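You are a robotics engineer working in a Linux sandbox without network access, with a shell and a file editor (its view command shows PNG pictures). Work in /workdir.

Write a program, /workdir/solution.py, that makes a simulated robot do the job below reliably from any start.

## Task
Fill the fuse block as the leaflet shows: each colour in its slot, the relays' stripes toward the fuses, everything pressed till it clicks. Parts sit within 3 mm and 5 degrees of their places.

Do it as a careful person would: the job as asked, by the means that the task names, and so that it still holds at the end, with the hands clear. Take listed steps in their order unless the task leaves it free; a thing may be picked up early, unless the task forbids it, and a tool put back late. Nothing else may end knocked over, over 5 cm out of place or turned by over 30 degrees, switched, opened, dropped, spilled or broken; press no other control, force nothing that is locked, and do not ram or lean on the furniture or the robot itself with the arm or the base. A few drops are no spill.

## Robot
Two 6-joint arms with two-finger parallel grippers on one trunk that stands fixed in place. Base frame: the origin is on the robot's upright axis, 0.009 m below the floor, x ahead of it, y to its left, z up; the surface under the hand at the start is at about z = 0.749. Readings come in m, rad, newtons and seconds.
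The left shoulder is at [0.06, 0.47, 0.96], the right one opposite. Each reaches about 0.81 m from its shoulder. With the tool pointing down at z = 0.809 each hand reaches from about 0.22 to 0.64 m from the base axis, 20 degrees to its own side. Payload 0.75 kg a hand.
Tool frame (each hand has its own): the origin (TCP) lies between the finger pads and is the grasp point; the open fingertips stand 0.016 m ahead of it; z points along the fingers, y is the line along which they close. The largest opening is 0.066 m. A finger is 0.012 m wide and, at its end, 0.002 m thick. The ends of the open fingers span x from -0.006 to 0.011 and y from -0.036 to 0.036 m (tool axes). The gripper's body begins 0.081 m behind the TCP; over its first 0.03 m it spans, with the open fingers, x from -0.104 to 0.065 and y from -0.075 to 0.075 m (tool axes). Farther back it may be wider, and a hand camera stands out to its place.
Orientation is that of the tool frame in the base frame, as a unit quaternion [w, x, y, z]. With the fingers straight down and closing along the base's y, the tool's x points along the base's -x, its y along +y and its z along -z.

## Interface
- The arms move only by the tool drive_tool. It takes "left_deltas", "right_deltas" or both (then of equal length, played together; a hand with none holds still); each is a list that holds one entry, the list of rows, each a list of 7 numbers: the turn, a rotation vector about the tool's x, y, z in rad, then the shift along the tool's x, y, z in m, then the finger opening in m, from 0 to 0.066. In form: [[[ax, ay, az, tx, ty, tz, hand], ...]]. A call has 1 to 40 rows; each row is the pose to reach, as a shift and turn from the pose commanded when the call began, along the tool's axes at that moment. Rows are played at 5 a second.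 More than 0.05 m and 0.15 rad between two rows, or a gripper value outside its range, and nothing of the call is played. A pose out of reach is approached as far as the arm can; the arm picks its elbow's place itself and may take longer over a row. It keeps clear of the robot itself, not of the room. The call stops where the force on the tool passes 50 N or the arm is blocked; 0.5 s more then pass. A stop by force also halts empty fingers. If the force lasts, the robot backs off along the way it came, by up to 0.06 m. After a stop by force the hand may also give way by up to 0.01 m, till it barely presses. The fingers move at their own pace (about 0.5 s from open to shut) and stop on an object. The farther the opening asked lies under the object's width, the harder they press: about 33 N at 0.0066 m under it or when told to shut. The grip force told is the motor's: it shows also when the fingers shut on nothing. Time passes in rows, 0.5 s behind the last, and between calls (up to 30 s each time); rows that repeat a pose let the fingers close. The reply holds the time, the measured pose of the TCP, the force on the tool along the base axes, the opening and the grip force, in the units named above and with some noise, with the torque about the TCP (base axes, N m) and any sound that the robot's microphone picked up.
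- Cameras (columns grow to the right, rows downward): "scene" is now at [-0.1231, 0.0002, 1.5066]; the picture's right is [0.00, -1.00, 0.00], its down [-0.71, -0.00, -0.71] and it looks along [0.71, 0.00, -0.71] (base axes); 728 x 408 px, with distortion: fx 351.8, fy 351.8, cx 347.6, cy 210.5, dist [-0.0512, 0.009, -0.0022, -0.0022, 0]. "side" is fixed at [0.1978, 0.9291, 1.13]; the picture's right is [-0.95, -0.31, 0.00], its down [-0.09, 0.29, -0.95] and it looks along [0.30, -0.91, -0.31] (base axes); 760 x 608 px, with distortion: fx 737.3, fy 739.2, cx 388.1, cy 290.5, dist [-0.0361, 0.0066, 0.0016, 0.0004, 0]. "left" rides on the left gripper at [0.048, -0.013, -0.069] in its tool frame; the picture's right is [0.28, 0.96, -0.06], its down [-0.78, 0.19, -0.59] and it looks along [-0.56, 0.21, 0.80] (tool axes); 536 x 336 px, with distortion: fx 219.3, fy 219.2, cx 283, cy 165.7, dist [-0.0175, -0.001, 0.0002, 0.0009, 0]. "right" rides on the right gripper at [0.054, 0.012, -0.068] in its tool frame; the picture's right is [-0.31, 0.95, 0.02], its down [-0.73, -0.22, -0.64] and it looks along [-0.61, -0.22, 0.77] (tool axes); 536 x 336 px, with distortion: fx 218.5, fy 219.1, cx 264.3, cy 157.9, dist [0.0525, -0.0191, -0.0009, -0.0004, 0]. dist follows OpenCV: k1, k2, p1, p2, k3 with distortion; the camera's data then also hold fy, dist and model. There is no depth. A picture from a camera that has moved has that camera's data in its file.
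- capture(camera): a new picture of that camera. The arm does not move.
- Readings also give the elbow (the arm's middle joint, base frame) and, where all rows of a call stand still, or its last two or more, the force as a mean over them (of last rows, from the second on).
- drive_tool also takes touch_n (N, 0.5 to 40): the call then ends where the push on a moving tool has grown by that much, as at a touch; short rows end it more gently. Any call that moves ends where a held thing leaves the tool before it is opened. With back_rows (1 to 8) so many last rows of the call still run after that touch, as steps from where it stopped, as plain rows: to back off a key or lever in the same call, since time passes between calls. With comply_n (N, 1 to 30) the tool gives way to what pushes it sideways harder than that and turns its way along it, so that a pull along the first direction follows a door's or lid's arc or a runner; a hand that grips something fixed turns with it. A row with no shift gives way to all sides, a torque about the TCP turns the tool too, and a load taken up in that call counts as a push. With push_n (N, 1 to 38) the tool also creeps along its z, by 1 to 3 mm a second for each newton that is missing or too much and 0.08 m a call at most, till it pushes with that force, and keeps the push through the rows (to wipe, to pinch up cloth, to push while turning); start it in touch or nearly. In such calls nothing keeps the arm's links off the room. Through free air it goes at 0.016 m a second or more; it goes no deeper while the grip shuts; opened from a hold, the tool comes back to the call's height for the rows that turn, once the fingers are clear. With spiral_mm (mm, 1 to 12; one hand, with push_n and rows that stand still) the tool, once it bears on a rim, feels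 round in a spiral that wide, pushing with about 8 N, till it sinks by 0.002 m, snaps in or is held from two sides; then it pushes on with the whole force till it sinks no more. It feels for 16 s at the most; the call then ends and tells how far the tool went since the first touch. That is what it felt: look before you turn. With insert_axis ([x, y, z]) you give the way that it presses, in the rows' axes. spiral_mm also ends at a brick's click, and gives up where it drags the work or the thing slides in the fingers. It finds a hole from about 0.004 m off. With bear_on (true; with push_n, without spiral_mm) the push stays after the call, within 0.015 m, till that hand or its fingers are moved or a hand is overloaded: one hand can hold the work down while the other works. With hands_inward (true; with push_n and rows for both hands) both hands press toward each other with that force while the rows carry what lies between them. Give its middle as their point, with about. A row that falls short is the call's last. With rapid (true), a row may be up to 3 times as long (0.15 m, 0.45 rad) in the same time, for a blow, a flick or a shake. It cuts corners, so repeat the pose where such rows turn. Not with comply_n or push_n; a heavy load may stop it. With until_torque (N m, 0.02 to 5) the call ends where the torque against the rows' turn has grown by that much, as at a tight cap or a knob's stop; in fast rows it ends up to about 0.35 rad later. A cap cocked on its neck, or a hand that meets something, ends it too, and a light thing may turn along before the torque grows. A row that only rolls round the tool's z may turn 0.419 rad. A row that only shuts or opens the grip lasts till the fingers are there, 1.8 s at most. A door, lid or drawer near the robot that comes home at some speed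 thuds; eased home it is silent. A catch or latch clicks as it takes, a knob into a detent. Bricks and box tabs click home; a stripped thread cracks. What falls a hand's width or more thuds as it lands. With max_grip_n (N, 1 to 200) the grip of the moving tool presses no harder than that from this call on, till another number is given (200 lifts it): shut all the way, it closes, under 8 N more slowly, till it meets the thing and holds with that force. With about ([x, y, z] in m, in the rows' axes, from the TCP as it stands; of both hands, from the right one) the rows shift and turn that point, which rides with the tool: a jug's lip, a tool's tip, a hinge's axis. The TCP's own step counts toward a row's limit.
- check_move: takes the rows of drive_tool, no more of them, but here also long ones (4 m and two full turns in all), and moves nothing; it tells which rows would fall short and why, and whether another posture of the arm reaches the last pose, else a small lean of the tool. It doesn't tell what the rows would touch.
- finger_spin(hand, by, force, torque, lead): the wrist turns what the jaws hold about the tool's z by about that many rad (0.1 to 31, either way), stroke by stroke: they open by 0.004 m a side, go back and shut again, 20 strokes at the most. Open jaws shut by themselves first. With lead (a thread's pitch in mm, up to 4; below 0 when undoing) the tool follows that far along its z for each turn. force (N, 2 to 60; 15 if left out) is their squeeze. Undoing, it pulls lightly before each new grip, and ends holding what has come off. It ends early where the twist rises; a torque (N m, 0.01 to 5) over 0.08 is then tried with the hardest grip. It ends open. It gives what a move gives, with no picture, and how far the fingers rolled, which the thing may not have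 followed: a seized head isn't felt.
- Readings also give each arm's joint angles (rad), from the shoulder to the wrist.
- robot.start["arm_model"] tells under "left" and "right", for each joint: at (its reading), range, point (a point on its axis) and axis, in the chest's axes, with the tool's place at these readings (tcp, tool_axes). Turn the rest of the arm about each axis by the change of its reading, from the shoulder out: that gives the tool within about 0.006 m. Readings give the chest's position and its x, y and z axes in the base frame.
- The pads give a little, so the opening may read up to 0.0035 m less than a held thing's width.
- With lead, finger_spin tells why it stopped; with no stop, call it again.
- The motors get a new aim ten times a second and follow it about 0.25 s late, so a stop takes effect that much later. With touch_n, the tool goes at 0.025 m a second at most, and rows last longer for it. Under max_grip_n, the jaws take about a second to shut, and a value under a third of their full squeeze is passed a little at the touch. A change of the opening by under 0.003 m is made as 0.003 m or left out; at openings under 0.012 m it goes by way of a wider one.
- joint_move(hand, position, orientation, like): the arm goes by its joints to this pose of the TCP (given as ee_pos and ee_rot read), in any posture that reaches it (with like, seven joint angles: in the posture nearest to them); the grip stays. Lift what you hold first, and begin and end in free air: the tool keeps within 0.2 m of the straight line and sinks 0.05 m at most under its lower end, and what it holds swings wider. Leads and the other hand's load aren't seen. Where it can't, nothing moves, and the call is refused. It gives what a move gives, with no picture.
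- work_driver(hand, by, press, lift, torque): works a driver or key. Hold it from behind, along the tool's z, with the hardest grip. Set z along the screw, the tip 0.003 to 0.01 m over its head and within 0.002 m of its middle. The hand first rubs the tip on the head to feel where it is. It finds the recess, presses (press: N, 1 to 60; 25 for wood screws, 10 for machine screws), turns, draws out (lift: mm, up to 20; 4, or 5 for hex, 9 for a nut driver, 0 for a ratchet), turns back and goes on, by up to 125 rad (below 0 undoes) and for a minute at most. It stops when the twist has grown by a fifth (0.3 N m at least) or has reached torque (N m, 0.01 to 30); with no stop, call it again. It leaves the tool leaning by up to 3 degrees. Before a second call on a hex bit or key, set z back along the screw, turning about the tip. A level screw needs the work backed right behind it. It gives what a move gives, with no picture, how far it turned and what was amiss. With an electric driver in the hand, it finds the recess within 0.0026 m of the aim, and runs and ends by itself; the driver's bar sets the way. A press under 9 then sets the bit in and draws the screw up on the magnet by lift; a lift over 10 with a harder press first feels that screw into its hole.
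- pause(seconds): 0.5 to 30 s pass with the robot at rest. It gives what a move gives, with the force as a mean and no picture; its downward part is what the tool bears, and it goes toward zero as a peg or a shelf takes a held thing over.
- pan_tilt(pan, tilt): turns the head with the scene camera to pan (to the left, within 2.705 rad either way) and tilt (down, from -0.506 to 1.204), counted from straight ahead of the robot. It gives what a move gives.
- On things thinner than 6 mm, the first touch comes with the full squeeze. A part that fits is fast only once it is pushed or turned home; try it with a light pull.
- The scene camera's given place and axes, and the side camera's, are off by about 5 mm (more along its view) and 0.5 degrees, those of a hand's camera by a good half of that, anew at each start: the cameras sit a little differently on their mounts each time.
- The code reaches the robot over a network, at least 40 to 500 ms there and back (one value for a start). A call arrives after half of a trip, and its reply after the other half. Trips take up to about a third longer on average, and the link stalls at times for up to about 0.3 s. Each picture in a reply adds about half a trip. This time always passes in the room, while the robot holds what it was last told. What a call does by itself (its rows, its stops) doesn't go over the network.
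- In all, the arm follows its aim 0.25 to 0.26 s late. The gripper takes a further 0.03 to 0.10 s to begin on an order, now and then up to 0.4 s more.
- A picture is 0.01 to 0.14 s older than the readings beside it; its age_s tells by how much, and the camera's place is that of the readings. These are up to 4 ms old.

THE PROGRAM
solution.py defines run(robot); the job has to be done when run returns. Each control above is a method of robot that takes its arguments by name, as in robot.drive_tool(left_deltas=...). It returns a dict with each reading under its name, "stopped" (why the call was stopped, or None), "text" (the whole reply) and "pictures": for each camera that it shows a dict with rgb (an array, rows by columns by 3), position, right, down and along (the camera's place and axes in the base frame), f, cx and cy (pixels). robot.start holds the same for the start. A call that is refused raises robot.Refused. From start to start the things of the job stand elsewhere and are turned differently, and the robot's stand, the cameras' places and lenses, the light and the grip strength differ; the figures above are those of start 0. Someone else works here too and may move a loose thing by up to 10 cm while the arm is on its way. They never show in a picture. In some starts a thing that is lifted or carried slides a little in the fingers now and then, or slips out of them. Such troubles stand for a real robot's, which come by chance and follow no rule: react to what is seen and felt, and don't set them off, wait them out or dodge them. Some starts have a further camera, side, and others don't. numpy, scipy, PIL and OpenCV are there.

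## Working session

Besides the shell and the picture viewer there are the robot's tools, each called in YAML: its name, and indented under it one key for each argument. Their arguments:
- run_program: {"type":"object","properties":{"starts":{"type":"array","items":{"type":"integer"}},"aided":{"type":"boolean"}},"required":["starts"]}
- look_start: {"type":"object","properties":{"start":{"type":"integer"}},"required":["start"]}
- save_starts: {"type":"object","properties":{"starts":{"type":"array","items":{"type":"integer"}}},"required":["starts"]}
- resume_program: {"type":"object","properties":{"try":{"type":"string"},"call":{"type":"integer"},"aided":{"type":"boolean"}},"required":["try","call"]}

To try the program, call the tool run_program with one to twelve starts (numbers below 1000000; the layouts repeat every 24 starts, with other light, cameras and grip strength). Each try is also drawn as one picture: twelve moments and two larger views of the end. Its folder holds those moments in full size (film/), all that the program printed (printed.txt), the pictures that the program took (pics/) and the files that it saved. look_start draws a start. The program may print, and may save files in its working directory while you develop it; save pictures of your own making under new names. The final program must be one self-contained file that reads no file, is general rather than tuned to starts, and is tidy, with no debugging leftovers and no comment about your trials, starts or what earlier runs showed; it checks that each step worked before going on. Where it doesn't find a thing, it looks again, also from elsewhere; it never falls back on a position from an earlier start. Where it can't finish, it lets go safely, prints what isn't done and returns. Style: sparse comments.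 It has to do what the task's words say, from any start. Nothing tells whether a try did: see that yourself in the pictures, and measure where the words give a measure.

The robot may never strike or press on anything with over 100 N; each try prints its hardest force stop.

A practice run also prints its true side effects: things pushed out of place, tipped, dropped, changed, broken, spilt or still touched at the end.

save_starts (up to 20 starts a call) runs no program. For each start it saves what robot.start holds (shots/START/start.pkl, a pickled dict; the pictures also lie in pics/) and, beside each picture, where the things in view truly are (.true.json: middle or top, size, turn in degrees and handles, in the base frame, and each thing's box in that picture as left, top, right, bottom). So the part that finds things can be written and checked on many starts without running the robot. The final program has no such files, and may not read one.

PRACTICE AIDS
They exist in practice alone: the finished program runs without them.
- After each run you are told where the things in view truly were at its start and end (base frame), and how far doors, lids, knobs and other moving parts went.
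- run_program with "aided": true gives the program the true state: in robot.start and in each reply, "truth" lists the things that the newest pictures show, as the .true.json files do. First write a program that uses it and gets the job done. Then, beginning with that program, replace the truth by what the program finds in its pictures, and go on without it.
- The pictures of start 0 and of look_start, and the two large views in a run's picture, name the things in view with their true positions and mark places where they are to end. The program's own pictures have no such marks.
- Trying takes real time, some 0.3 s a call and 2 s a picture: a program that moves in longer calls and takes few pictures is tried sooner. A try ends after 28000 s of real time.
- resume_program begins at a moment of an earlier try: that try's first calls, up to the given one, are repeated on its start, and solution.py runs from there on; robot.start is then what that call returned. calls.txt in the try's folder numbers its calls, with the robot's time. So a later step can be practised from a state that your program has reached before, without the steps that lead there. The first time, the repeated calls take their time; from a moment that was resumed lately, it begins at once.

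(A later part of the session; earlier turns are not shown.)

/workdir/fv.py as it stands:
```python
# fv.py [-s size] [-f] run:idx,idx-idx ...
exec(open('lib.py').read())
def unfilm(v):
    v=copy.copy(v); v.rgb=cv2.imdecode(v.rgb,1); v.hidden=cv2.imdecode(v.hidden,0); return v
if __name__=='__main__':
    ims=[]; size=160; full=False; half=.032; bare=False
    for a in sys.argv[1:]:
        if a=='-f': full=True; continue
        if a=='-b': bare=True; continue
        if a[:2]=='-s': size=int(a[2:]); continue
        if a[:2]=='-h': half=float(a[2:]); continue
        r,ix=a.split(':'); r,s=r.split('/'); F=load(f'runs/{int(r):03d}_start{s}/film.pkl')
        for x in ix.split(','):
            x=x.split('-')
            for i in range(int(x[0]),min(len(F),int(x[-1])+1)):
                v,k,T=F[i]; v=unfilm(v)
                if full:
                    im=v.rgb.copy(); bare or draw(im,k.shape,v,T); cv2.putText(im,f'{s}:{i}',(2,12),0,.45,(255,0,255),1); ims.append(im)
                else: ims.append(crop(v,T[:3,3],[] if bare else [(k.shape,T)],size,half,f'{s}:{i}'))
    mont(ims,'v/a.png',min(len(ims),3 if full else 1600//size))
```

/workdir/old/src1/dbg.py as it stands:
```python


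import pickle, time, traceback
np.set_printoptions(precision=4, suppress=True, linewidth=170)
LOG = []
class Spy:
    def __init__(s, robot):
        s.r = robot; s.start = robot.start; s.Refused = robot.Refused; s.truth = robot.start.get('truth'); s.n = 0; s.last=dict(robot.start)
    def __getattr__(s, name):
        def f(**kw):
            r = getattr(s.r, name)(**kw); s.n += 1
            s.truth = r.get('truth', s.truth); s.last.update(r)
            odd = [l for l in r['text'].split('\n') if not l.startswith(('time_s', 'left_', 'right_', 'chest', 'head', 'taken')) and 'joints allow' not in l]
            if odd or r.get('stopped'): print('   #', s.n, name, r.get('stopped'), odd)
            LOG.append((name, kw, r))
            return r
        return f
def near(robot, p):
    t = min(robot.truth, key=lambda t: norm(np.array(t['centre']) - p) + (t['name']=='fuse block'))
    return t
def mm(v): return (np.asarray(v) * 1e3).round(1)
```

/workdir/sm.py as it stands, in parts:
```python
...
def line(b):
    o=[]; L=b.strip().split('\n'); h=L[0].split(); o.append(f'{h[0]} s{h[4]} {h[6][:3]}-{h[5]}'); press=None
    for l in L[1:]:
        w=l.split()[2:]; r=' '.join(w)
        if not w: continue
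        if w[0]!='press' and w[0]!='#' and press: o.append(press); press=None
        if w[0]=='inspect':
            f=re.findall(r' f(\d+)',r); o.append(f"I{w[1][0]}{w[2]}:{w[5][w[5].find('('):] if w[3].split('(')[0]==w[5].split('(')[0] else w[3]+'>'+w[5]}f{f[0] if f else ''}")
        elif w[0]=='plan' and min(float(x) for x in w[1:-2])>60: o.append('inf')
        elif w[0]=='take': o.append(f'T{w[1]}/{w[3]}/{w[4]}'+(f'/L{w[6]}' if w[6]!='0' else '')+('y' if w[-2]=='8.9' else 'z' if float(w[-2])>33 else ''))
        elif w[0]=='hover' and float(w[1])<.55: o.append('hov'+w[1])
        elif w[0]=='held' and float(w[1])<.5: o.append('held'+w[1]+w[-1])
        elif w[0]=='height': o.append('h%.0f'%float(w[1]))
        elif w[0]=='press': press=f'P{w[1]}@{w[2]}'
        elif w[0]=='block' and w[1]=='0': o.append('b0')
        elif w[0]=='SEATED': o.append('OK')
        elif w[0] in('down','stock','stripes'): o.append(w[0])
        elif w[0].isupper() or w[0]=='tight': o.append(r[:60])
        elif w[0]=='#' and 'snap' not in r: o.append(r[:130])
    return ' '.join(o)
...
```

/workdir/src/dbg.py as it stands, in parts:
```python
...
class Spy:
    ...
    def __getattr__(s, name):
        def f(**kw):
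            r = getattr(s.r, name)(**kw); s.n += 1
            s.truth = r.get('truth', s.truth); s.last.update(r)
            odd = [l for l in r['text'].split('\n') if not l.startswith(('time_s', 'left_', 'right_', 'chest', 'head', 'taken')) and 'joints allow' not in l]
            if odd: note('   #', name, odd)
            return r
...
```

```bash
cd /workdir && python3 sm.py 22/1,6 && grep -h rss runs/022_*/notes.txt | awk '{print $NF}' | sort -n | tail -1
```

```text
## runs/022_start1 988 1731.6 ==== seat 0 relay black cpu 263 wall 2684 rss 745
82 s5 whi-can Ir3:(0.39,-0.26,t90,w0.86)f0 T0.4/40/50 h-2 h-7 P20@-1.3 OK
110 s3 bla-relay Ir3:(0.51,-0.39,t90,w0.90)f7 T4.8/20/70 down
130 s3 bla-relay Ir3:(0.27,0.00,t90,w0.88)f12 T0.5/43/47 h-6 P20@-1.2 OK
157 s2 bla-relay Ir3:(0.51,-0.19,t1,w0.96)f19 T0.7/34/34 h-6 P20@-1.5 OK
185 s1 whi-relay Ir3:(0.62,-0.22,t92,w0.82)f26 T14.0/45/50/L3 down
207 s1 whi-relay Il3:(0.27,0.00,t1,w1.00)f31 T0.6/28/28 h-4 P27@3.7 OK
235 s4 whi-relay Ir3:(0.51,-0.24,t0,w0.83)f38 T0.5/10/10 hov0.45 h-6 P20@-0.4 OK
264 s0 bla-relay Ir3:(0.57,-0.39,t90,w0.94)f45 T10.9/35/90/L4z down
283 s0 bla-relay Il3:(0.27,0.00,t90,w0.88)f50 T0.7/30/60 down
305 s0 bla-relay Il3:(0.27,0.00,t90,w0.84)f55 T0.7/30/60 down
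325 s0 bla-relay Il3:(0.27,0.00,t90,w0.84)f60 T0.7/30/60 down
343 s0 bla-relay Il3:(0.27,-0.00,t90,w0.83)f65 T0.7/30/60 down
363 s0 bla-relay Il3:(0.27,0.00,t90,w0.87)f70 T0.7/30/60 down
381 s0 bla-relay Il3:(0.27,0.00,t90,w0.84)f75 T0.7/30/60 down
399 s0 bla-relay Il3:(0.27,0.00,t91,w0.80)f80 T0.7/31/60 down
418 s0 bla-relay Il3:(0.27,0.00,t90,w0.88)f85 T0.7/30/60 down
437 s0 bla-relay Il3:(0.27,0.00,t90,w0.87)f90 T0.7/30/60 down
457 s9 yel-fuse Il3:(0.53,0.34,t0,w0.88)f95 T0.6/28/28y h-5 P20@-2.9 OK
483 s8 ora-fuse Il3:(0.55,0.24,t0,w0.90)f102 T0.7/20/20y h-5 P27@-3.0 OK
511 s10 red-fuse Il3:(0.55,0.29,t0,w0.88)f109 T0.9/34/34y h-6 P27@-3.3 OK
537 s7 gre-fuse Il3:(0.41,0.30,t90,w0.87)f116 T2.5/30/60 h-4 P20@-1.0 OK
562 s6 blu-fuse Il3:(0.51,0.24,t0,w0.84)f123 T0.7/10/10y held0.45f127 h-4 P27@7.4 TWIST 2 7.5 TWIST -2 7.4 P38@7.1 h-4 TAMP 9 f131 # drive_tool ['stops so far: 1, the hardest at 94 N', 'stopped in row 2 (left hand): the force on the tool passed its limit at 94  P38@830.0 TAMPED False [ 6.3 4.4 -21.1] f132 # drive_tool ['stops so far: 1, the hardest at 94 N'] # drive_tool ['stops so far: 1, the hardest at 94 N'] # drive_tool ['stops so far: 1, the hardest at 94 N'] # joint_move ['stops so far: 1, the hardest at 94 N'] # drive_tool ['stops so far: 1, the hardest at 94 N'] # drive_tool ['stops so far: 1, the hardest at 94 N'] # drive_tool ['stops so far: 1, the hardest at 94 N'] # drive_tool ['stops so far: 1, the hardest at 94 N'] Il5:blue-fuse(0.49,0.14,t0,w0.84)>orange-fuse(0.49,0.14,t6,w-0.00)f133 stock # drive_tool ['stops so far: 1, the hardest at 94 N'] # drive_tool ['stops so far: 1, the hardest at 94 N'] # drive_tool ['stops so far: 1, the hardest at 94 N'] # drive_tool ['stops so far: 1, the hardest at 94 N'] # drive_tool ['stops so far: 1, the hardest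 at 94 N'] # pan_tilt ['stops so far: 1, the hardest at 94 N'] # pause ['stops so far: 1, the hardest at 94 N'] stock SILENT None
631 s6 blu-fuse # drive_tool ['stops so far: 1, the hardest at 94 N'] # drive_tool ['stops so far: 1, the hardest at 94 N'] # drive_tool ['stops so far: 1, the hardest at 94 N'] Il3:(0.58,0.48,t90,w0.89)f138 T1.4/30/60 # drive_tool ['stops so far: 1, the hardest at 94 N'] # drive_tool ['stops so far: 1, the hardest at 94 N'] # drive_tool ['stops so far: 1, the hardest at 94 N'] # drive_tool ['stops so far: 1, the hardest at 94 N'] # drive_tool ['stops so far: 1, the hardest at 94 N'] # drive_tool ['stops so far: 1, the hardest at 94 N'] # drive_tool ['stops so far: 1, the hardest at 94 N'] # drive_tool ['stops so far: 1, the hardest at 94 N'] # drive_tool ['stops so far: 1, the hardest at 94 N'] # drive_tool ['stops so far: 1, the hardest at 94 N'] # drive_tool ['stops so far: 1, the hardest at 94 N'] # drive_tool ['stops so far: 1, the hardest at 94 N'] h-4 # drive_tool ['stops so far: 1, the hardest at 94 N'] # drive_tool ['stops so far: 1, the hardest at 94 N'] # drive_tool ['stops so far: 1, the hardest at 94 N'] # drive_tool ['stops so far: 1, the hardest at 94 N'] # drive_tool ['stops so far: 1, the hardest at 94 N'] # drive_tool ['stops so far: 1, the hardest at 94 N'] P33@-2.2 OK
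660 s11 gre-fuse # drive_tool ['stops so far: 1, the hardest at 94 N'] # drive_tool ['stops so far: 1, the hardest at 94 N'] # drive_tool ['stops so far: 1, the hardest at 94 N'] Il3:(0.73,0.36,t90,w0.89)f145 T10.2/38/90z # drive_tool ['stops so far: 1, the hardest at 94 N'] # drive_tool ['stops so far: 1, the hardest at 94 N'] # drive_tool ['stops so far: 1, the hardest at 94 N'] # drive_tool ['stops so far: 1, the hardest at 94 N'] # drive_tool ['stops so far: 1, the hardest at 94 N'] # drive_tool ['stops so far: 1, the hardest at 94 N'] # drive_tool ['stops so far: 1, the hardest at 94 N'] # drive_tool ['stops so far: 1, the hardest at 94 N'] # drive_tool ['stops so far: 1, the hardest at 94 N'] # drive_tool ['stops so far: 1, the hardest at 94 N'] down # drive_tool ['stops so far: 1, the hardest at 94 N'] # drive_tool ['stops so far: 1, the hardest at 94 N']
680 s11 gre-fuse # drive_tool ['stops so far: 1, the hardest at 94 N'] # drive_tool ['stops so far: 1, the hardest at 94 N'] # drive_tool ['stops so far: 1, the hardest at 94 N'] # drive_tool ['stops so far: 1, the hardest at 94 N'] Ir3:(0.27,-0.08,t90,w0.92)f150 T2.3/36/54 # drive_tool ['stops so far: 1, the hardest at 94 N'] # drive_tool ['stops so far: 1, the hardest at 94 N'] # drive_tool ['stops so far: 1, the hardest at 94 N'] # drive_tool ['stops so far: 1, the hardest at 94 N'] # drive_tool ['stops so far: 1, the hardest at 94 N'] # drive_tool ['stops so far: 1, the hardest at 94 N'] # drive_tool ['stops so far: 1, the hardest at 94 N'] # drive_tool ['stops so far: 1, the hardest at 94 N'] # drive_tool ['stops so far: 1, the hardest at 94 N'] # drive_tool ['stops so far: 1, the hardest at 94 N'] # drive_tool ['stops so far: 1, the hardest at 94 N'] # drive_tool ['stops so far: 1, the hardest at 94 N'] # drive_tool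 ['stops so far: 1, the hardest at 94 N'] # drive_tool ['stops so far: 1, the hardest at 94 N'] h-4 # drive_tool ['stops so far: 1, the hardest at 94 N'] # drive_tool ['stops so far: 1, the hardest at 94 N'] # drive_tool ['stops so far: 1, the hardest at 94 N'] # drive_tool ['stops so far: 1, the hardest at 94 N'] P27@8.7 TWIST 2 8.8 # drive_tool ['stops so far: 1, the hardest at 94 N'] TWIST -2 8.8 # drive_tool ['stops so far: 1, the hardest at 94 N'] # drive_tool ['stops so far: 1, the hardest at 94 N'] # drive_tool ['stops so far: 1, the hardest at 94 N'] P38@8.5 h-4 # drive_tool ['stops so far: 1, the hardest at 94 N'] # drive_tool ['stops so far: 1, the hardest at 94 N'] # drive_tool ['stops so far: 1, the hardest at 94 N'] TAMP 11 f158 # drive_tool ['stops so far: 1, the hardest at 94 N'] # drive_tool ['stops so far: 1, the hardest at 94 N'] # drive_tool ['stops so far: 1, the hardest at 94 N'] # drive_tool ['stops so far: 1, the hardest at 94 N'] # drive_tool ['stops so far: 1, the hardest at 94 N'] # drive_tool ['stops so far: 1, the hardest at 94 N'] # drive_tool ['stops so far: 1, the hardest at 94 N'] # drive_tool ['stops so far: 1, the hardest at 94 N'] # drive_tool ['stops so far: 2, the hardest at 94 N', 'stopped in row 2 (right hand): the force on the tool passed its limit at 55 P38@798.0 TAMPED False [ -8.4 -10.7 -21.3] f159 # drive_tool ['stops so far: 2, the hardest at 94 N'] # drive_tool ['stops so far: 2, the hardest at 94 N'] # drive_tool ['stops so far: 2, the hardest at 94 N'] # joint_move ['stops so far: 2, the hardest at 94 N'] # drive_tool ['stops so far: 2, the hardest at 94 N'] # drive_tool ['stops so far: 2, the hardest at 94 N'] # drive_tool ['stops so far: 2, the hardest at 94 N'] # drive_tool ['stops so far: 2, the hardest at 94 N'] Ir5:(0.42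,-0.07,t0,w0.12)f160 stock SILENT None
741 s11 gre-fuse # drive_tool ['stops so far: 2, the hardest at 94 N'] # drive_tool ['stops so far: 2, the hardest at 94 N'] # drive_tool ['stops so far: 2, the hardest at 94 N'] Ir3:(0.41,-0.06,t90,w0.82)f165 T3.9/56/34 # drive_tool ['stops so far: 2, the hardest at 94 N'] # drive_tool ['stops so far: 2, the hardest at 94 N'] # drive_tool ['stops so far: 2, the hardest at 94 N'] # drive_tool ['stops so far: 2, the hardest at 94 N'] # drive_tool ['stops so far: 2, the hardest at 94 N'] # drive_tool ['stops so far: 2, the hardest at 94 N'] # drive_tool ['stops so far: 2, the hardest at 94 N'] # drive_tool ['stops so far: 2, the hardest at 94 N'] # drive_tool ['stops so far: 2, the hardest at 94 N'] # drive_tool ['stops so far: 2, the hardest at 94 N'] h-3 # drive_tool ['stops so far: 2, the hardest at 94 N'] # drive_tool ['stops so far: 2, the hardest at 94 N'] # drive_tool ['stops so far: 2, the hardest at 94 N'] # drive_tool ['stops so far: 2, the hardest at 94 N'] # drive_tool ['stops so far: 2, the hardest at 94 N'] P27@-0.8 OK
767 s15 blu-fuse # drive_tool ['stops so far: 2, the hardest at 94 N'] # drive_tool ['stops so far: 2, the hardest at 94 N'] # drive_tool ['stops so far: 2, the hardest at 94 N'] # drive_tool ['stops so far: 2, the hardest at 94 N'] Il3:(0.61,0.19,t90,w0.90)f172 T13.5/16/79z # drive_tool ['stops so far: 2, the hardest at 94 N'] # drive_tool ['stops so far: 2, the hardest at 94 N'] # drive_tool ['stops so far: 2, the hardest at 94 N'] # drive_tool ['stops so far: 2, the hardest at 94 N'] # drive_tool ['stops so far: 2, the hardest at 94 N'] # drive_tool ['stops so far: 2, the hardest at 94 N'] # drive_tool ['stops so far: 2, the hardest at 94 N'] # drive_tool ['stops so far: 2, the hardest at 94 N'] # drive_tool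 ['stops so far: 2, the hardest at 94 N'] # drive_tool ['stops so far: 2, the hardest at 94 N'] # drive_tool ['stops so far: 2, the hardest at 94 N'] down # drive_tool ['stops so far: 2, the hardest at 94 N'] # drive_tool ['stops so far: 2, the hardest at 94 N']
788 s15 blu-fuse # drive_tool ['stops so far: 2, the hardest at 94 N'] # drive_tool ['stops so far: 2, the hardest at 94 N'] # drive_tool ['stops so far: 2, the hardest at 94 N'] Il3:(0.27,-0.08,t90,w0.90)f176 T1.7/30/60 # drive_tool ['stops so far: 2, the hardest at 94 N'] # drive_tool ['stops so far: 2, the hardest at 94 N'] # drive_tool ['stops so far: 2, the hardest at 94 N'] # drive_tool ['stops so far: 2, the hardest at 94 N'] # drive_tool ['stops so far: 2, the hardest at 94 N'] # drive_tool ['stops so far: 2, the hardest at 94 N'] # drive_tool ['stops so far: 2, the hardest at 94 N'] # drive_tool ['stops so far: 2, the hardest at 94 N'] # drive_tool ['stops so far: 2, the hardest at 94 N'] # drive_tool ['stops so far: 2, the hardest at 94 N'] # drive_tool ['stops so far: 2, the hardest at 94 N'] # drive_tool ['stops so far: 2, the hardest at 94 N'] h-2 # drive_tool ['stops so far: 2, the hardest at 94 N'] h-4 # drive_tool ['stops so far: 2, the hardest at 94 N'] # drive_tool ['stops so far: 2, the hardest at 94 N'] # drive_tool ['stops so far: 2, the hardest at 94 N'] # drive_tool ['stops so far: 2, the hardest at 94 N'] # drive_tool ['stops so far: 2, the hardest at 94 N'] P27@-1.7 OK
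817 s16 ora-fuse # drive_tool ['stops so far: 2, the hardest at 94 N'] # drive_tool ['stops so far: 2, the hardest at 94 N'] # drive_tool ['stops so far: 2, the hardest at 94 N'] # drive_tool ['stops so far: 2, the hardest at 94 N'] Il4:(0.67,0.42,t90,w0.85)f183 T2.8/36/54 # drive_tool ['stops so far: 2, the hardest at 94 N'] # drive_tool ['stops so far: 2, the hardest at 94 N'] # drive_tool ['stops so far: 2, the hardest at 94 N'] # drive_tool ['stops so far: 2, the hardest at 94 N'] # drive_tool ['stops so far: 2, the hardest at 94 N'] # drive_tool ['stops so far: 2, the hardest at 94 N'] # drive_tool ['stops so far: 2, the hardest at 94 N'] # drive_tool ['stops so far: 2, the hardest at 94 N'] # drive_tool ['stops so far: 2, the hardest at 94 N'] # drive_tool ['stops so far: 2, the hardest at 94 N'] # drive_tool ['stops so far: 2, the hardest at 94 N'] # drive_tool ['stops so far: 2, the hardest at 94 N'] # drive_tool ['stops so far: 2, the hardest at 94 N'] # drive_tool ['stops so far: 2, the hardest at 94 N'] h-1 # drive_tool ['stops so far: 2, the hardest at 94 N'] h-5 # drive_tool ['stops so far: 2, the hardest at 94 N'] # drive_tool ['stops so far: 2, the hardest at 94 N'] # drive_tool ['stops so far: 2, the hardest at 94 N'] # drive_tool ['stops so far: 2, the hardest at 94 N'] # drive_tool ['stops so far: 2, the hardest at 94 N'] # drive_tool ['stops so far: 2, the hardest at 94 N'] P33@-3.4 OK
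851 s14 yel-fuse # drive_tool ['stops so far: 2, the hardest at 94 N'] # drive_tool ['stops so far: 2, the hardest at 94 N'] # drive_tool ['stops so far: 2, the hardest at 94 N'] Il3:(0.52,0.46,t90,w0.86)f191 T1.6/30/60 # drive_tool ['stops so far: 2, the hardest at 94 N'] # drive_tool ['stops so far: 2, the hardest at 94 N'] # drive_tool ['stops so far: 2, the hardest at 94 N'] # drive_tool ['stops so far: 2, the hardest at 94 N'] # drive_tool ['stops so far: 2, the hardest at 94 N'] # drive_tool ['stops so far: 2, the hardest at 94 N'] # drive_tool ['stops so far: 2, the hardest at 94 N'] # drive_tool ['stops so far: 2, the hardest at 94 N'] # drive_tool ['stops so far: 2, the hardest at 94 N'] # drive_tool ['stops so far: 2, the hardest at 94 N'] # drive_tool ['stops so far: 2, the hardest at 94 N'] # drive_tool ['stops so far: 2, the hardest at 94 N'] # drive_tool ['stops so far: 2, the hardest at 94 N'] # drive_tool ['stops so far: 2, the hardest at 94 N'] h-4 # drive_tool ['stops so far: 2, the hardest at 94 N'] # drive_tool ['stops so far: 2, the hardest at 94 N'] # drive_tool ['stops so far: 2, the hardest at 94 N'] # drive_tool ['stops so far: 2, the hardest at 94 N'] # drive_tool ['stops so far: 2, the hardest at 94 N'] P27@-1.7 OK
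881 s13 red-fuse # drive_tool ['stops so far: 2, the hardest at 94 N'] # drive_tool ['stops so far: 2, the hardest at 94 N'] # drive_tool ['stops so far: 2, the hardest at 94 N'] Il3:(0.60,0.42,t90,w0.85)f198 T7.4/10/80 # drive_tool ['stops so far: 2, the hardest at 94 N'] # drive_tool ['stops so far: 2, the hardest at 94 N'] # drive_tool ['stops so far: 2, the hardest at 94 N'] # drive_tool ['stops so far: 2, the hardest at 94 N'] # drive_tool ['stops so far: 2, the hardest at 94 N'] # drive_tool ['stops so far: 2, the hardest at 94 N'] # drive_tool ['stops so far: 2, the hardest at 94 N'] # drive_tool ['stops so far: 2, the hardest at 94 N'] # drive_tool ['stops so far: 2, the hardest at 94 N'] # drive_tool ['stops so far: 2, the hardest at 94 N'] # drive_tool ['stops so far: 2, the hardest at 94 N'] # drive_tool ['stops so far: 2, the hardest at 94 N'] down # drive_tool ['stops so far: 2, the hardest at 94 N'] # drive_tool ['stops so far: 2, the hardest at 94 N']
903 s13 red-fuse # drive_tool ['stops so far: 2, the hardest at 94 N'] # drive_tool ['stops so far: 2, the hardest at 94 N'] # drive_tool ['stops so far: 2, the hardest at 94 N'] Il3:(0.27,-0.08,t90,w0.89)f203 T1.7/36/54 # drive_tool ['stops so far: 2, the hardest at 94 N'] # drive_tool ['stops so far: 2, the hardest at 94 N'] # drive_tool ['stops so far: 2, the hardest at 94 N'] # drive_tool ['stops so far: 2, the hardest at 94 N'] # drive_tool ['stops so far: 2, the hardest at 94 N'] # drive_tool ['stops so far: 2, the hardest at 94 N'] # drive_tool ['stops so far: 2, the hardest at 94 N'] # drive_tool ['stops so far: 2, the hardest at 94 N'] # drive_tool ['stops so far: 2, the hardest at 94 N'] # drive_tool ['stops so far: 2, the hardest at 94 N'] # drive_tool ['stops so far: 2, the hardest at 94 N'] # drive_tool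 ['stops so far: 2, the hardest at 94 N'] h-3 # drive_tool ['stops so far: 2, the hardest at 94 N'] # drive_tool ['stops so far: 2, the hardest at 94 N'] # drive_tool ['stops so far: 2, the hardest at 94 N'] # drive_tool ['stops so far: 2, the hardest at 94 N'] # drive_tool ['stops so far: 2, the hardest at 94 N'] P27@-1.5 OK
931 s12 yel-fuse # drive_tool ['stops so far: 2, the hardest at 94 N'] # drive_tool ['stops so far: 2, the hardest at 94 N'] # drive_tool ['stops so far: 2, the hardest at 94 N'] Il3:(0.48,0.40,t90,w0.84)f210 T4.5/30/60 # drive_tool ['stops so far: 2, the hardest at 94 N'] # drive_tool ['stops so far: 2, the hardest at 94 N'] # drive_tool ['stops so far: 2, the hardest at 94 N'] # drive_tool ['stops so far: 2, the hardest at 94 N'] # drive_tool ['stops so far: 2, the hardest at 94 N'] # drive_tool ['stops so far: 2, the hardest at 94 N'] # drive_tool ['stops so far: 2, the hardest at 94 N'] # drive_tool ['stops so far: 2, the hardest at 94 N'] # drive_tool ['stops so far: 2, the hardest at 94 N'] # drive_tool ['stops so far: 2, the hardest at 94 N'] # drive_tool ['stops so far: 2, the hardest at 94 N'] # drive_tool ['stops so far: 2, the hardest at 94 N'] # drive_tool ['stops so far: 2, the hardest at 94 N'] # drive_tool ['stops so far: 2, the hardest at 94 N'] h-1 # drive_tool ['stops so far: 2, the hardest at 94 N'] h-4 # drive_tool ['stops so far: 2, the hardest at 94 N'] # drive_tool ['stops so far: 2, the hardest at 94 N'] # drive_tool ['stops so far: 2, the hardest at 94 N'] # drive_tool ['stops so far: 2, the hardest at 94 N'] # drive_tool ['stops so far: 2, the hardest at 94 N'] P27@-0.8 OK
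962 s17 red-cap # drive_tool ['stops so far: 2, the hardest at 94 N'] # drive_tool ['stops so far: 2, the hardest at 94 N'] # drive_tool ['stops so far: 2, the hardest at 94 N'] # drive_tool ['stops so far: 2, the hardest at 94 N'] Ir3:(0.69,-0.25,t0,w0.82)f217 T0.7/44/44 # drive_tool ['stops so far: 2, the hardest at 94 N'] # drive_tool ['stops so far: 2, the hardest at 94 N'] # drive_tool ['stops so far: 2, the hardest at 94 N'] # drive_tool ['stops so far: 2, the hardest at 94 N'] # drive_tool ['stops so far: 2, the hardest at 94 N'] # drive_tool ['stops so far: 2, the hardest at 94 N'] # drive_tool ['stops so far: 2, the hardest at 94 N'] # drive_tool ['stops so far: 2, the hardest at 94 N'] # drive_tool ['stops so far: 2, the hardest at 94 N'] # drive_tool ['stops so far: 2, the hardest at 94 N'] h-6 # drive_tool ['stops so far: 2, the hardest at 94 N'] # drive_tool ['stops so far: 2, the hardest at 94 N'] # drive_tool ['stops so far: 2, the hardest at 94 N'] # drive_tool ['stops so far: 2, the hardest at 94 N'] P20@-1.8 OK
988 s0 bla-relay # drive_tool ['stops so far: 2, the hardest at 94 N'] # drive_tool ['stops so far: 2, the hardest at 94 N'] # drive_tool ['stops so far: 2, the hardest at 94 N'] # drive_tool ['stops so far: 2, the hardest at 94 N'] # drive_tool ['stops so far: 2, the hardest at 94 N'] # drive_tool ['stops so far: 2, the hardest at 94 N'] # drive_tool ['stops so far: 2, the hardest at 94 N'] # drive_tool ['stops so far: 2, the hardest at 94 N'] # drive_tool ['stops so far: 2, the hardest at 94 N']
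## runs/022_start6 935 1910.0 ==== seat 15 fuse blue cpu 291 wall 2954 rss 745
84 s5 whi-can Ir3:(0.64,-0.35,t90,w0.83)f0 T5.1/15/90 down
105 s5 whi-can Ir3:(0.27,0.00,t90,w0.83)f5 T0.4/43/47 h-4 P12@8.4 TWIST 7 8.7 TWIST -7 -1.0 P20@-2.0 OK
133 s1 whi-relay Ir3:(0.53,-0.29,t1,w0.98)f12 T4.0/46/47 h-5 P27@-0.4 OK
160 s0 bla-relay Ir3:(0.43,-0.38,t90,w0.86)f19 T8.2/41/90z down
178 s0 bla-relay Il3:(0.27,-0.00,t90,w0.87)f24 T0.8/30/60 down
200 s0 bla-relay Il3:(0.36,0.00,t90,w0.89)f29 T0.8/30/60 # drive_tool ['stopped in row 6 (left hand): the held thing left the tool; the commanded pose is now the measured one'] TROUBLE the part slipped out
214 s0 bla-relay Il3:(0.36,-0.00,t91,w0.91)f33 T0.8/31/60 down
235 s0 bla-relay Il3:(0.27,-0.00,t90,w0.87)f38 T0.8/30/60 down
255 s0 bla-relay Il3:(0.35,-0.00,t90,w0.92)f43 T0.8/30/60 down
273 s0 bla-relay Il3:(0.27,0.03,t90,w0.87)f48 T0.8/30/60 down
292 s0 bla-relay Il3:(0.35,0.00,t90,w0.90)f53 T0.8/30/60 down
312 s0 bla-relay Il3:(0.27,0.03,t90,w0.89)f58 T0.8/30/60 down
331 s0 bla-relay Il3:(0.35,-0.00,t90,w0.92)f63 T0.8/30/60 down
350 s2 bla-relay Ir3:(0.27,0.03,t91,w0.76)f68 T1.1/31/60 down
373 s2 bla-relay Ir3:(0.35,-0.00,t90,w0.83)f73 T0.7/30/60 down
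394 s2 bla-relay Ir3:(0.27,0.00,t90,w0.69)f78 T0.7/30/60 down
416 s2 bla-relay Ir3:(0.52,-0.34,t0,w0.87)f83 T1.6/34/34 h-7 P27@-2.6 OK
445 s3 bla-relay Ir3:(0.42,-0.30,t91,w0.75)f90 T0.7/49/47 hov0.3 held0.38f94 held0.32f95 h2 h2 h2 h1 FAILED f97 h2 h2 h2 h2 FAILED f100 TROUBLE the part would not go in down
490 s3 bla-relay Ir3:(0.27,0.01,t90,w0.82)f101 T0.8/49/41 hov0.37 h-4 P27@-0.2 OK
520 s4 whi-relay Ir3:(0.39,-0.25,t90,w0.86)f108 T1.4/49/41 h-2 h-2 h-3 h-3 FAILED f115 h-2 h-3 h-3 h-3 FAILED f118 TROUBLE the part would not go in down
567 s4 whi-relay Ir3:(0.27,0.00,t90,w0.85)f119 T1.4/49/41 h-2 h-3 P27@6.0 TWIST 2 5.5 TWIST -2 3.3 P33@1.5 OK
600 s7 gre-fuse Il3:(0.57,0.34,t90,w0.90)f126 T2.7/36/54 h-4 P27@-3.4 OK
630 s6 blu-fuse Il3:(0.58,0.15,t0,w0.86)f133 T0.8/41/41y h-4 P27@-1.0 OK
659 s8 ora-fuse Il3:(0.53,0.15,t0,w0.92)f140 T7.9/34/34y h-4 P27@7.9 TWIST 2 7.7 TWIST -2 4.0 P38@3.6 h-9 TAMP 7 f148 P20@827.6 TAMPED True [ 3.4 -5.2 0.9] f149 OK
704 s9 yel-fuse Ir3:(0.41,0.14,t90,w0.85)f150 T3.4/36/54 h-5 P20@-1.3 OK
731 s10 red-fuse Il3:(0.38,0.31,t90,w0.88)f157 T7.2/10/80 down
752 s10 red-fuse Ir3:(0.27,-0.00,t90,w0.82)f162 T1.8/30/60 h-4 P27@-1.1 OK
781 s11 gre-fuse Il3:(0.57,0.10,t95,w0.77)f169 T12.4/24/105z down
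801 s11 gre-fuse Ir3:(0.27,0.00,t90,w0.83)f173 T2.1/36/54 h-4 P27@-0.4 OK
832 s13 red-fuse Il3:(0.58,0.20,t0,w0.93)f180 T0.8/38/38y h-5 P27@-2.6 OK
860 s12 yel-fuse Il3:(0.70,0.29,t90,w0.95)f187 T2.1/49/41 h-3 P27@-2.7 OK
888 s14 yel-fuse Il3:(0.53,0.20,t0,w0.95)f194 T1.7/47/47y hov0.53 h-5 P27@-2.1 OK
915 s15 blu-fuse Il3:(0.60,0.30,t86,w0.83)f201 T8.9/15/90 down
935 s15 blu-fuse
745
```

```bash
cd /workdir && python3 sm.py 22/0,3,4,5
```

```text
## runs/022_start0 884 1454.0 ==== seat 0 relay black cpu 246 wall 2491 rss 744
82 s5 whi-can Ir3:(0.66,-0.32,t90,w0.91)f0 T5.1/18/100 down
102 s5 whi-can Ir3:(0.27,0.00,t90,w0.88)f5 T0.6/43/47 h-8 P27@-1.4 OK
132 s3 bla-relay Ir3:(0.38,-0.26,t90,w0.92)f12 T1.9/36/54 h-3 P33@0.3 OK
160 s4 whi-relay Ir3:(0.53,-0.14,t90,w0.88)f19 T3.4/40/50 h-1 h-3 P33@-0.0 OK
189 s2 bla-relay Il3:(0.48,0.32,t0,w0.93)f26 T0.5/28/28 h-2 h-3 P33@0.1 OK
220 s1 whi-relay Il3:(0.47,0.37,t0,w0.79)f33 T0.4/20/20 h1 h-1 h-2 h-2 FAILED f40 h-2 h-2 h-2 h-2 FAILED f43 TROUBLE the part would not go in down
265 s1 whi-relay Il3:(0.27,-0.00,t0,w1.01)f44 T0.4/20/20 h-3 P33@0.1 OK
295 s0 bla-relay Ir3:(0.46,-0.38,t90,w0.90)f51 T8.0/41/90z down
316 s0 bla-relay Il3:(0.27,0.00,t90,w0.78)f56 T0.6/52/38 held0.45f60 h-3 P27@8.6 TWIST 2 8.7 TWIST -2 8.7 P38@8.4 h-4 TAMP 8 f64 P43@851.4 TAMPED False [ 1. 0. 11.1] f65 Il3:(0.54,0.15,t1,w0.77)f66 SILENT [0.004 0.0001 0.0075]
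369 s0 bla-relay Il3:(0.54,0.15,t0,w0.83)f69 T1.5/20/20 h-5 P33@-1.7 OK
398 s9 yel-fuse Ir3:(0.52,-0.29,t0,w0.92)f76 T1.0/34/34y h-4 P33@-0.7 OK
427 s10 red-fuse Ir3:(0.49,-0.28,t0,w0.85)f83 T1.0/50/50 h-4 P27@-1.8 OK
455 s8 ora-fuse Ir3:(0.52,-0.24,t0,w0.88)f90 T1.6/44/44y h-5 P38@-2.1 OK
484 s11 gre-fuse Il3:(0.54,0.22,t90,w0.90)f97 T7.3/0/90 down
505 s11 gre-fuse Ir3:(0.27,-0.00,t90,w0.88)f102 T1.8/49/41 h-5 P33@-3.6 OK
537 s7 gre-fuse Il3:green-fuse(0.35,0.41,t90,w0.87)>Nonef109 stock stock
558 s7 gre-fuse Il3:(0.31,0.48,t90,w0.90)f112 T1.8/49/41 h-4 P27@-3.0 OK
586 s6 blu-fuse Il3:(0.52,0.46,t90,w0.85)f119 T1.6/49/41 h-4 P27@-1.5 OK
612 s15 blu-fuse Ir3:(0.49,-0.23,t0,w0.85)f126 T1.0/50/50 h-6 P27@-6.2 OK
641 s16 ora-fuse Il3:(0.69,0.35,t90,w0.82)f133 T10.3/20/90z down
662 s16 ora-fuse Ir3:(0.27,-0.00,t90,w0.89)f138 T1.8/46/44 h-5 P27@-3.0 OK
692 s14 yel-fuse Il3:(0.41,0.21,t91,w0.84)f145 T9.3/9/90z down
711 s14 yel-fuse Ir3:(0.27,0.00,t90,w0.84)f150 T2.0/40/50 h-5 P27@-1.6 OK
740 s13 red-fuse Il3:(0.39,0.05,t90,w0.87)f157 T4.8/43/47 h-5 P27@-3.0 OK
769 s12 yel-fuse Il3:(0.71,0.28,t90,w0.83)f164 T18.1/47/135/L7 down
788 s12 yel-fuse Il3:(0.27,-0.00,t90,w0.89)f169 T6.8/0/90 down
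808 s12 yel-fuse Il3:(0.36,-0.00,t90,w0.88)f174 T1.8/49/41 h-3 h-4 P27@0.8 OK
837 s17 red-cap Ir3:(0.36,-0.10,t0,w0.79)f181 T0.7/44/44 h-3 P27@13.9 TWIST 2 13.9 TWIST -2 13.7 P38@13.5 h-3 FAILED f189 h-4 P20@-1.9 OK
884 s0 bla-relay
## runs/022_start3 822 1457.5 ==== seat 0 relay black cpu 250 wall 2417 rss 744
82 s5 whi-can Ir3:(0.37,-0.31,t90,w0.92)f0 T1.2/42/50 h-4 P33@-8.1 OK
109 s2 bla-relay Il3:(0.44,0.31,t90,w0.87)f7 T6.5/45/135 down
129 s2 bla-relay Ir3:(0.36,0.03,t90,w0.93)f12 T1.7/56/34 h-4 P20@0.3 OK
155 s1 whi-relay Il3:(0.50,0.26,t1,w0.90)f19 T0.7/28/28 h-5 P20@-0.3 OK
182 s0 bla-relay Il3:(0.52,0.32,t0,w0.87)f26 T0.5/28/28 h-4 P20@-0.5 OK
208 s3 bla-relay Ir3:(0.38,-0.38,t90,w0.94)f33 T0.5/43/47 h-4 P20@-0.7 OK
236 s4 whi-relay Ir3:(0.66,-0.27,t90,w0.92)f40 T7.3/30/60 hov0.01 TROUBLE the part is not where it was seen
244 s4 whi-relay Ir3:white-relay(0.66,-0.27,t90,w0.92)>Nonef44 stock stock
264 s4 whi-relay Ir3:(0.75,-0.26,t90,w0.94)f47 T12.2/52/74z down
281 s4 whi-relay Ir3:(0.36,0.03,t90,w0.90)f51 T1.7/43/47 h-4 P20@-2.0 OK
307 s8 ora-fuse tight way -11.3 Il3:(0.27,0.27,t90,w0.87)f58 T3.0/30/60 h-4 P20@-2.0 OK
335 s7 gre-fuse Il3:(0.50,0.42,t90,w0.87)f65 T1.8/49/41 h-4 P27@-3.8 OK
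364 s9 yel-fuse Ir3:(0.48,-0.30,t0,w0.94)f72 T0.6/10/10y h-4 P27@-1.7 OK
392 s6 blu-fuse Il3:(0.34,0.10,t90,w0.88)f79 T2.1/36/54 h-4 P27@-2.7 OK
419 s10 red-fuse Ir3:(0.52,-0.30,t0,w0.92)f86 T0.6/10/10y h-3 P27@9.1 TWIST 2 9.0 TWIST -2 9.0 P38@8.8 h-4 TAMP 11 f94 P20@822.6 TAMPED True [ 1.4 -1.3 0.3] f95 OK
460 s11 gre-fuse Il3:(0.56,0.15,t90,w0.89)f96 T9.7/10/90z down
481 s11 gre-fuse Ir3:(0.27,0.07,t90,w0.91)f101 T1.7/30/60 h-4 P27@-1.7 OK
511 s14 yel-fuse Il3:(0.40,0.37,t90,w0.89)f108 T1.9/52/38 h-5 P27@-2.0 OK
542 s13 red-fuse Il3:(0.29,-0.02,t90,w0.90)f115 T7.0/0/90 down
561 s13 red-fuse Il3:(0.27,0.07,t90,w0.88)f120 T1.8/52/38 h-4 P27@-3.4 OK
589 s15 blu-fuse Ir3:(0.48,-0.36,t0,w0.90)f127 T0.6/10/10y h-6 P27@-2.3 OK
617 s12 yel-fuse Il4:(0.68,0.33,t90,w0.91)f134 T12.5/28/75z TROUBLE the grip missed
634 s12 yel-fuse Il3:yellow-fuse(0.68,0.33,t90,w0.91)>Nonef139 stock stock
654 s12 yel-fuse stock
703 s12 yel-fuse Il3:(0.59,0.51,t90,w0.87)f142 T4.6/26/60/L6 down
722 s12 yel-fuse Il3:(0.27,-0.00,t90,w0.87)f147 T1.8/52/38 h-4 P27@-1.2 OK
748 s16 ora-fuse Ir3:(0.52,-0.36,t0,w0.90)f154 T0.6/10/10y h-5 P33@-2.2 OK
779 s17 red-cap Ir3:(0.69,-0.36,t0,w0.81)f161 T0.7/44/44 h-5 P38@-3.7 h-19 TAMP 9 f169 P33@823.8 TAMPED True [ 0.5 -0.7 1.3] f170 OK
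822 s0 bla-relay
## runs/022_start4 656 1047.5 ==== seat 0 relay black cpu 186 wall 1857 rss 744
82 s5 whi-can Ir3:(0.44,-0.42,t90,w0.91)f0 T0.8/43/50 h-6 P12@-0.9 OK
107 s1 whi-relay Ir3:(0.59,-0.33,t90,w0.90)f7 T7.1/10/80 down
128 s1 whi-relay Ir3:(0.27,-0.01,t90,w0.92)f12 T2.6/40/50 h-1 h-5 P12@2.4 OK
152 s2 bla-relay Ir3:(0.59,-0.39,t90,w0.90)f19 T1.3/56/34 h-4 P20@0.4 OK
178 s0 bla-relay Ir3:(0.46,-0.24,t0,w0.96)f26 T5.7/60/60 down
197 s0 bla-relay Il3:(0.27,-0.01,t90,w0.92)f31 T0.7/30/60 down
216 s0 bla-relay Il3:(0.27,-0.09,t90,w0.94)f36 T0.6/52/38 h-6 P20@-1.3 OK
240 s3 bla-relay Ir3:(0.49,-0.46,t90,w0.95)f43 T0.5/46/44 h-5 P20@-0.3 OK
265 s4 whi-relay Ir3:(0.47,-0.32,t0,w0.92)f50 T0.4/20/20 h-5 P12@1.8 OK
289 s8 ora-fuse Il3:(0.57,0.17,t0,w0.95)f57 T1.1/34/34 h-5 P27@-2.8 OK
317 s7 gre-fuse Il3:(0.70,0.40,t90,w0.88)f64 T9.7/20/90z down
338 s7 gre-fuse Il3:(0.27,-0.01,t90,w0.89)f69 T1.5/46/44 h-4 P27@-3.5 OK
365 s6 blu-fuse Il3:(0.52,0.18,t0,w0.90)f76 T0.9/44/44y h-4 P20@-2.8 OK
391 s9 yel-fuse Il3:(0.51,0.44,t90,w0.90)f83 T1.6/30/60 h-3 P20@-1.7 OK
417 s10 red-fuse Il3:(0.45,0.36,t90,w0.87)f90 T5.0/30/60 h-4 P27@-2.7 OK
445 s11 gre-fuse Ir3:(0.39,-0.01,t90,w0.90)f97 T1.9/43/47 h-5 P20@0.8 OK
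471 s14 yel-fuse Il3:(0.38,0.25,t90,w0.89)f104 T1.8/49/41 h-1 h-5 P20@-1.1 OK
500 s13 red-fuse Il3:(0.58,0.22,t0,w0.89)f111 T0.8/28/28y hov0.25 TROUBLE the part is not where it was seen
508 s13 red-fuse Il3:(0.58,0.22,t0,w0.83)f115 T0.8/28/28y h-5 P20@-3.1 OK
534 s15 blu-fuse Ir3:(0.31,0.06,t90,w0.90)f122 T1.8/49/41 h-6 P20@-3.7 OK
561 s12 yel-fuse Il3:(0.54,0.23,t0,w0.94)f129 T0.6/20/20y h-5 P20@-2.5 OK
587 s16 ora-fuse Il3:(0.63,0.11,t100,w0.85)f136 T20.8/36/127z down
605 s16 ora-fuse Ir3:(0.27,0.00,t90,w0.89)f140 T1.8/49/41 h-6 P20@-4.0 OK
632 s17 red-cap Ir3:(0.34,-0.19,t0,w0.82)f147 T0.7/44/44 h-8 P20@-1.7 OK
656 s0 bla-relay
## runs/022_start5 931 1828.8 ==== seat 0 relay black cpu 456 wall 2976 rss 744
82 s5 whi-can Ir3:(0.59,-0.40,t90,w0.85)f0 T0.5/45/47 h-7 P33@-2.4 OK
110 s3 bla-relay Ir3:(0.46,-0.33,t90,w0.95)f7 T5.8/40/50 h-2 h-3 h-3 P27@8.7 TWIST 2 7.0 TWIST -2 6.7 P38@5.9 h-5 TAMP 21 f15 P43@828.4 TAMPED False [2.5 3.6 4.6] f16 Il4:(0.57,-0.00,t9,w0.66)f17 SILENT [-0.0016 -0.0042 0.0039]
164 s3 bla-relay Il5:(0.57,-0.00,t8,w0.70)f21 T5.9/41/47 b0 h-4 P27@-1.8 OK
195 s4 whi-relay Ir3:(0.40,-0.28,t90,w0.93)f30 T5.7/43/47 h-1 h-4 P27@6.4 TWIST 2 5.2 TWIST -2 4.7 P38@3.6 h-7 TAMP 22 f38 P38@823.5 TAMPED True [-0.1 1.1 -1.3] f39 OK
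241 s2 bla-relay Ir3:(0.53,-0.27,t0,w0.85)f40 T6.3/38/38 down
259 s2 bla-relay Il3:(0.39,0.00,t90,w0.97)f45 T1.5/36/54 h-3 P33@-2.5 OK
289 s1 whi-relay Ir3:(0.53,-0.21,t1,w0.79)f52 T5.0/40/41 down
308 s1 whi-relay Il3:white-relay(0.39,0.00,t90,w0.79)>Nonef57 stock stock
329 s1 whi-relay Il3:(0.36,0.08,t90,w0.92)f60 T10.7/43/47 down
347 s1 whi-relay Il3:(0.39,-0.00,t1,w0.89)f65 T0.4/27/28 h-2 h-4 P33@-1.3 OK
378 s0 bla-relay Il5:(0.54,0.04,t0,w0.41)f72 stock
388 s0 bla-relay Ir3:(0.67,-0.31,t90,w0.90)f77 T12.5/38/90z down
407 s0 bla-relay Il3:(0.39,-0.00,t90,w0.95)f82 T5.5/0/90 down
429 s0 bla-relay Il3:(0.27,-0.07,t90,w0.89)f87 T0.9/30/60 down
451 s0 bla-relay Il3:(0.39,-0.00,t89,w0.89)f92 T0.5/51/38 h-4 P33@-2.7 OK
477 s9 yel-fuse CLEAR black-relay(0.54,-0.00,t0,w0.62) Ir5:(0.55,-0.00,t0,w0.47)f99 stock
488 s9 yel-fuse Il4:(0.63,0.43,t90,w0.74)f104 T2.7/36/54 h-3 h-5 P27@-2.2 OK
520 s10 red-fuse CLEAR white-relay(0.55,-0.05,t0,w0.55) Ir5:white-relay(0.55,-0.05,t0,w0.55)>white-can(0.55,-0.04,t90,w0.39)f112 stock
531 s10 red-fuse Il3:(0.61,0.21,t89,w0.86)f117 T10.6/6/90/L1z down
554 s10 red-fuse Ir3:(0.39,0.00,t90,w0.90)f122 T3.1/30/60 h-5 P20@-0.9 OK
584 s8 ora-fuse CLEAR white-relay(0.54,0.05,t180,w0.52) Il5:white-relay(0.54,0.05,t180,w0.52)>white-can(0.55,0.05,t90,w0.44)f129 stock
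595 s8 ora-fuse Il3:(0.34,0.36,t90,w0.87)f134 T1.7/30/60 h-4 P20@-2.2 OK
622 s11 gre-fuse Il3:(0.51,0.38,t90,w0.73)f141 T8.8/17/90 down
643 s11 gre-fuse Ir3:(0.39,0.00,t90,w0.93)f146 T1.8/52/38 h-3 h-6 P20@-1.2 OK
671 s7 gre-fuse Il3:(0.67,0.32,t90,w0.91)f153 T2.6/52/38 h-6 P20@-4.4 OK
698 s6 blu-fuse Il3:(0.48,0.22,t0,w0.90)f160 T0.6/10/10y h-4 P27@-2.9 OK
728 s15 blu-fuse Il3:(0.47,0.40,t90,w0.89)f167 T1.6/46/44 down
749 s15 blu-fuse Il3:(0.40,-0.01,t90,w0.94)f172 T1.9/30/60 h-5 P20@-2.3 OK
777 s14 yel-fuse Il3:(0.49,0.30,t51,w0.90)f179 T1.8/9/60 down
796 s14 yel-fuse Il3:(0.39,-0.00,t90,w0.94)f184 T1.8/52/38 h-4 P20@-2.1 OK
822 s16 ora-fuse Il3:(0.52,0.23,t1,w0.90)f191 T0.9/41/41y h-7 P27@-5.1 OK
850 s13 red-fuse Il3:(0.51,0.28,t0,w0.87)f198 T0.5/10/10y h-5 P27@-2.7 OK
877 s12 yel-fuse Il3:(0.31,0.01,t90,w0.89)f205 T1.8/30/60 h-5 P20@-1.8 OK
903 s17 red-cap Ir3:(0.46,-0.43,t0,w0.87)f212 T0.7/44/44 h-3 h-7 P27@-2.4 OK
931 s0 bla-relay
```

```bash
cd /workdir && sed -i "s/('time_s', 'left_', 'right_', 'chest', 'head', 'taken')/('time_s', 'left_', 'right_', 'chest', 'head', 'taken', 'stops so far')/" src/dbg.py && sed -i "s/elif w\[0\]=='#' and 'snap' not in r:/elif w[0]=='#' and 'snap' not in r and not r.endswith(\" N']\"):/" sm.py && cat > nt.sh <<'E'
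#!/bin/bash
# nt.sh run start from to
awk -v a=$3 -v b=$4 '$1>=a && $1<=b' /workdir/runs/$(printf %03d $1)_start$2/notes.txt | grep -v "N'\]$" | cut -c1-260
E
chmod +x nt.sh; ./nt.sh 22 1 562 603; echo; ./nt.sh 22 1 686 720; python3 fv.py -s260 22/1:126-133,153-160
```

```text
562 1013.9 SEATED 7
562 1013.9 ==== seat 6 fuse blue cpu 185 wall 1583 rss 745
562 1013.9  plan 2.0 0.6 1 blue-fuse(0.51,0.24,t0,w0.83)
568 1023.6  inspect left 3 blue-fuse(0.51,0.24,t0,w0.83) -> blue-fuse(0.51,0.24,t0,w0.84) [-0.2  1.  -0.7] 0.22 215 f123 f124 f125
568 1023.6  take 0.7 tilt 10 10 lean 0  [0. 0. 2.] 8.9 21.9
570 1029.8   hover 0.65 [-0.2  1.5 -0.5] f126
571 1031.7     settle [ 1.  -1.1  0.2]
572 1032.8     settle [ 0.  -0.6  1.3]
573 1034.7     settle [ 0.4 -0.   2. ]
574 1035.8     settle [ 0.4 -0.2  0.6]
575 1036.9   shut -1.1 [-0.2  0.1  0.6 -2.1 -4.3 -3.1]
577 1039.0     wide 0.45 0.57 [ 1.1  0.6  3.6  3.  18.4  0.3]
577 1039.0   held 0.45 [ 0.2 -0.  -0.1] [ 0. -0.  0.] f127
579 1041.6   held 0.69 [-0.1  0.7 -0.2] [-0.  0.  0.] f128
579 1041.6   block 9 2.3 [-0.1  0.2 -0.   0.6]
581 1044.0   held 0.73 [-0.  -0.  -0.1] [ 0. -0.  0.] f129
581 1044.0   block 7 5.4 [ 0.2 -0.1 -0.   1. ]
582 1045.9     settle [-0.9 -0.3  0.9]
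583 1047.0     settle [ 0.  -0.9  1.8]
584 1048.1     settle [-0.2 -0.6  0.3]
585 1050.0   height -4.3 [1.1 1.8] False
586 1051.2   press 12 7.6 [-0.6, 2.1, 13.8] False
587 1052.2   press 20 7.6 [-7.1, 6.1, 20.7] False
588 1053.4   press 27 7.4 [-2.5, 2.1, 28.3] False
589 1054.7   TWIST 2 7.5
590 1056.2   TWIST -2 7.4
591 1057.5   press 33 7.2 [-6.8, 2.4, 35.4] False
592 1058.6   press 38 7.1 [-9.1, 5.3, 37.0] False
594 1059.5   held 0.67 [-0.1  0.  -0. ] [ 0. -0.  0.] f130
594 1059.5   height -3.9 [0.9 2.2] False
598 1064.3   TAMP 9 f131
599 1066.4     settle [-0.3  0.5  1.6]
601 1069.8   press 20 832.7 [1.0, -0.8, 20.0] False
602 1071.0   press 27 832.3 [1.4, -1.8, 25.6] False
603 1072.2   press 33 831.8 [-1.8, 1.4, 30.1] False

687 1221.2  inspect right 3 green-fuse(0.27,-0.08,t90,w0.89) -> green-fuse(0.27,-0.08,t90,w0.92) [ 1.3 -0.2 -0.8] 0.35 124 f150 f151 f152
687 1221.2  take 2.3 tilt 36 54 lean 0  [-0. -4.  2.] 29.2 42.2
689 1226.5   hover 0.86 [-1.5  1.8  0.7] f153
690 1228.1     settle [1.2 0.6 3.8]
691 1229.2     settle [1.2 1.2 1.8]
692 1230.4     settle [1.7 2.8 4.4]
693 1231.9     settle [ 0.5  1.3 -3.5]
694 1233.0     settle [ 0.5  1.2 -2.4]
695 1234.6   shut -1.1 [ 2.4 -2.6  2.4  3.3 15.8 12.8]
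697 1236.8   held 0.77 [-1.4 -0.2 -0.5] [ 0.   0.  -0.1] f154
699 1240.7   held 0.76 [-0.2 -0.2  0.5] [ 0.   0.2 -0.1] f155
699 1240.7   block 8 1.7 [ 0.2 -0.2  0.   6.1]
701 1242.9   held 0.72 [-0.4 -0.1  0.7] [ 0.   0.1 -0.1] f156
701 1242.9   block 9 7.6 [-0.1  0.4 -0.1  1. ]
702 1244.9     settle [3.  1.  4.5]
703 1246.0     settle [2.5 1.4 3.2]
704 1247.1     settle [2.4 0.7 2.6]
705 1248.8   height -3.7 [-3.5 -1.3] False
706 1249.9   press 12 8.7 [1.6, 4.7, 13.2] False
707 1251.0   press 20 8.7 [0.1, 2.1, 20.6] False
708 1252.1   press 27 8.7 [-2.1, 2.2, 29.6] False
709 1253.4   TWIST 2 8.8
710 1255.0   TWIST -2 8.8
711 1256.2   press 33 8.6 [-1.8, 2.4, 36.7] False
712 1257.2   press 38 8.5 [-3.0, 2.8, 41.8] False
714 1258.2   held 0.73 [-0.4 -0.1  0.3] [ 0.   0.1 -0. ] f157
714 1258.2   height -4.3 [-6.2 -0.4] False
718 1264.2   TAMP 11 f158
719 1266.1     settle [2.5 1.1 5. ]
720 1267.2     settle [1.7 0.3 2.6]
```

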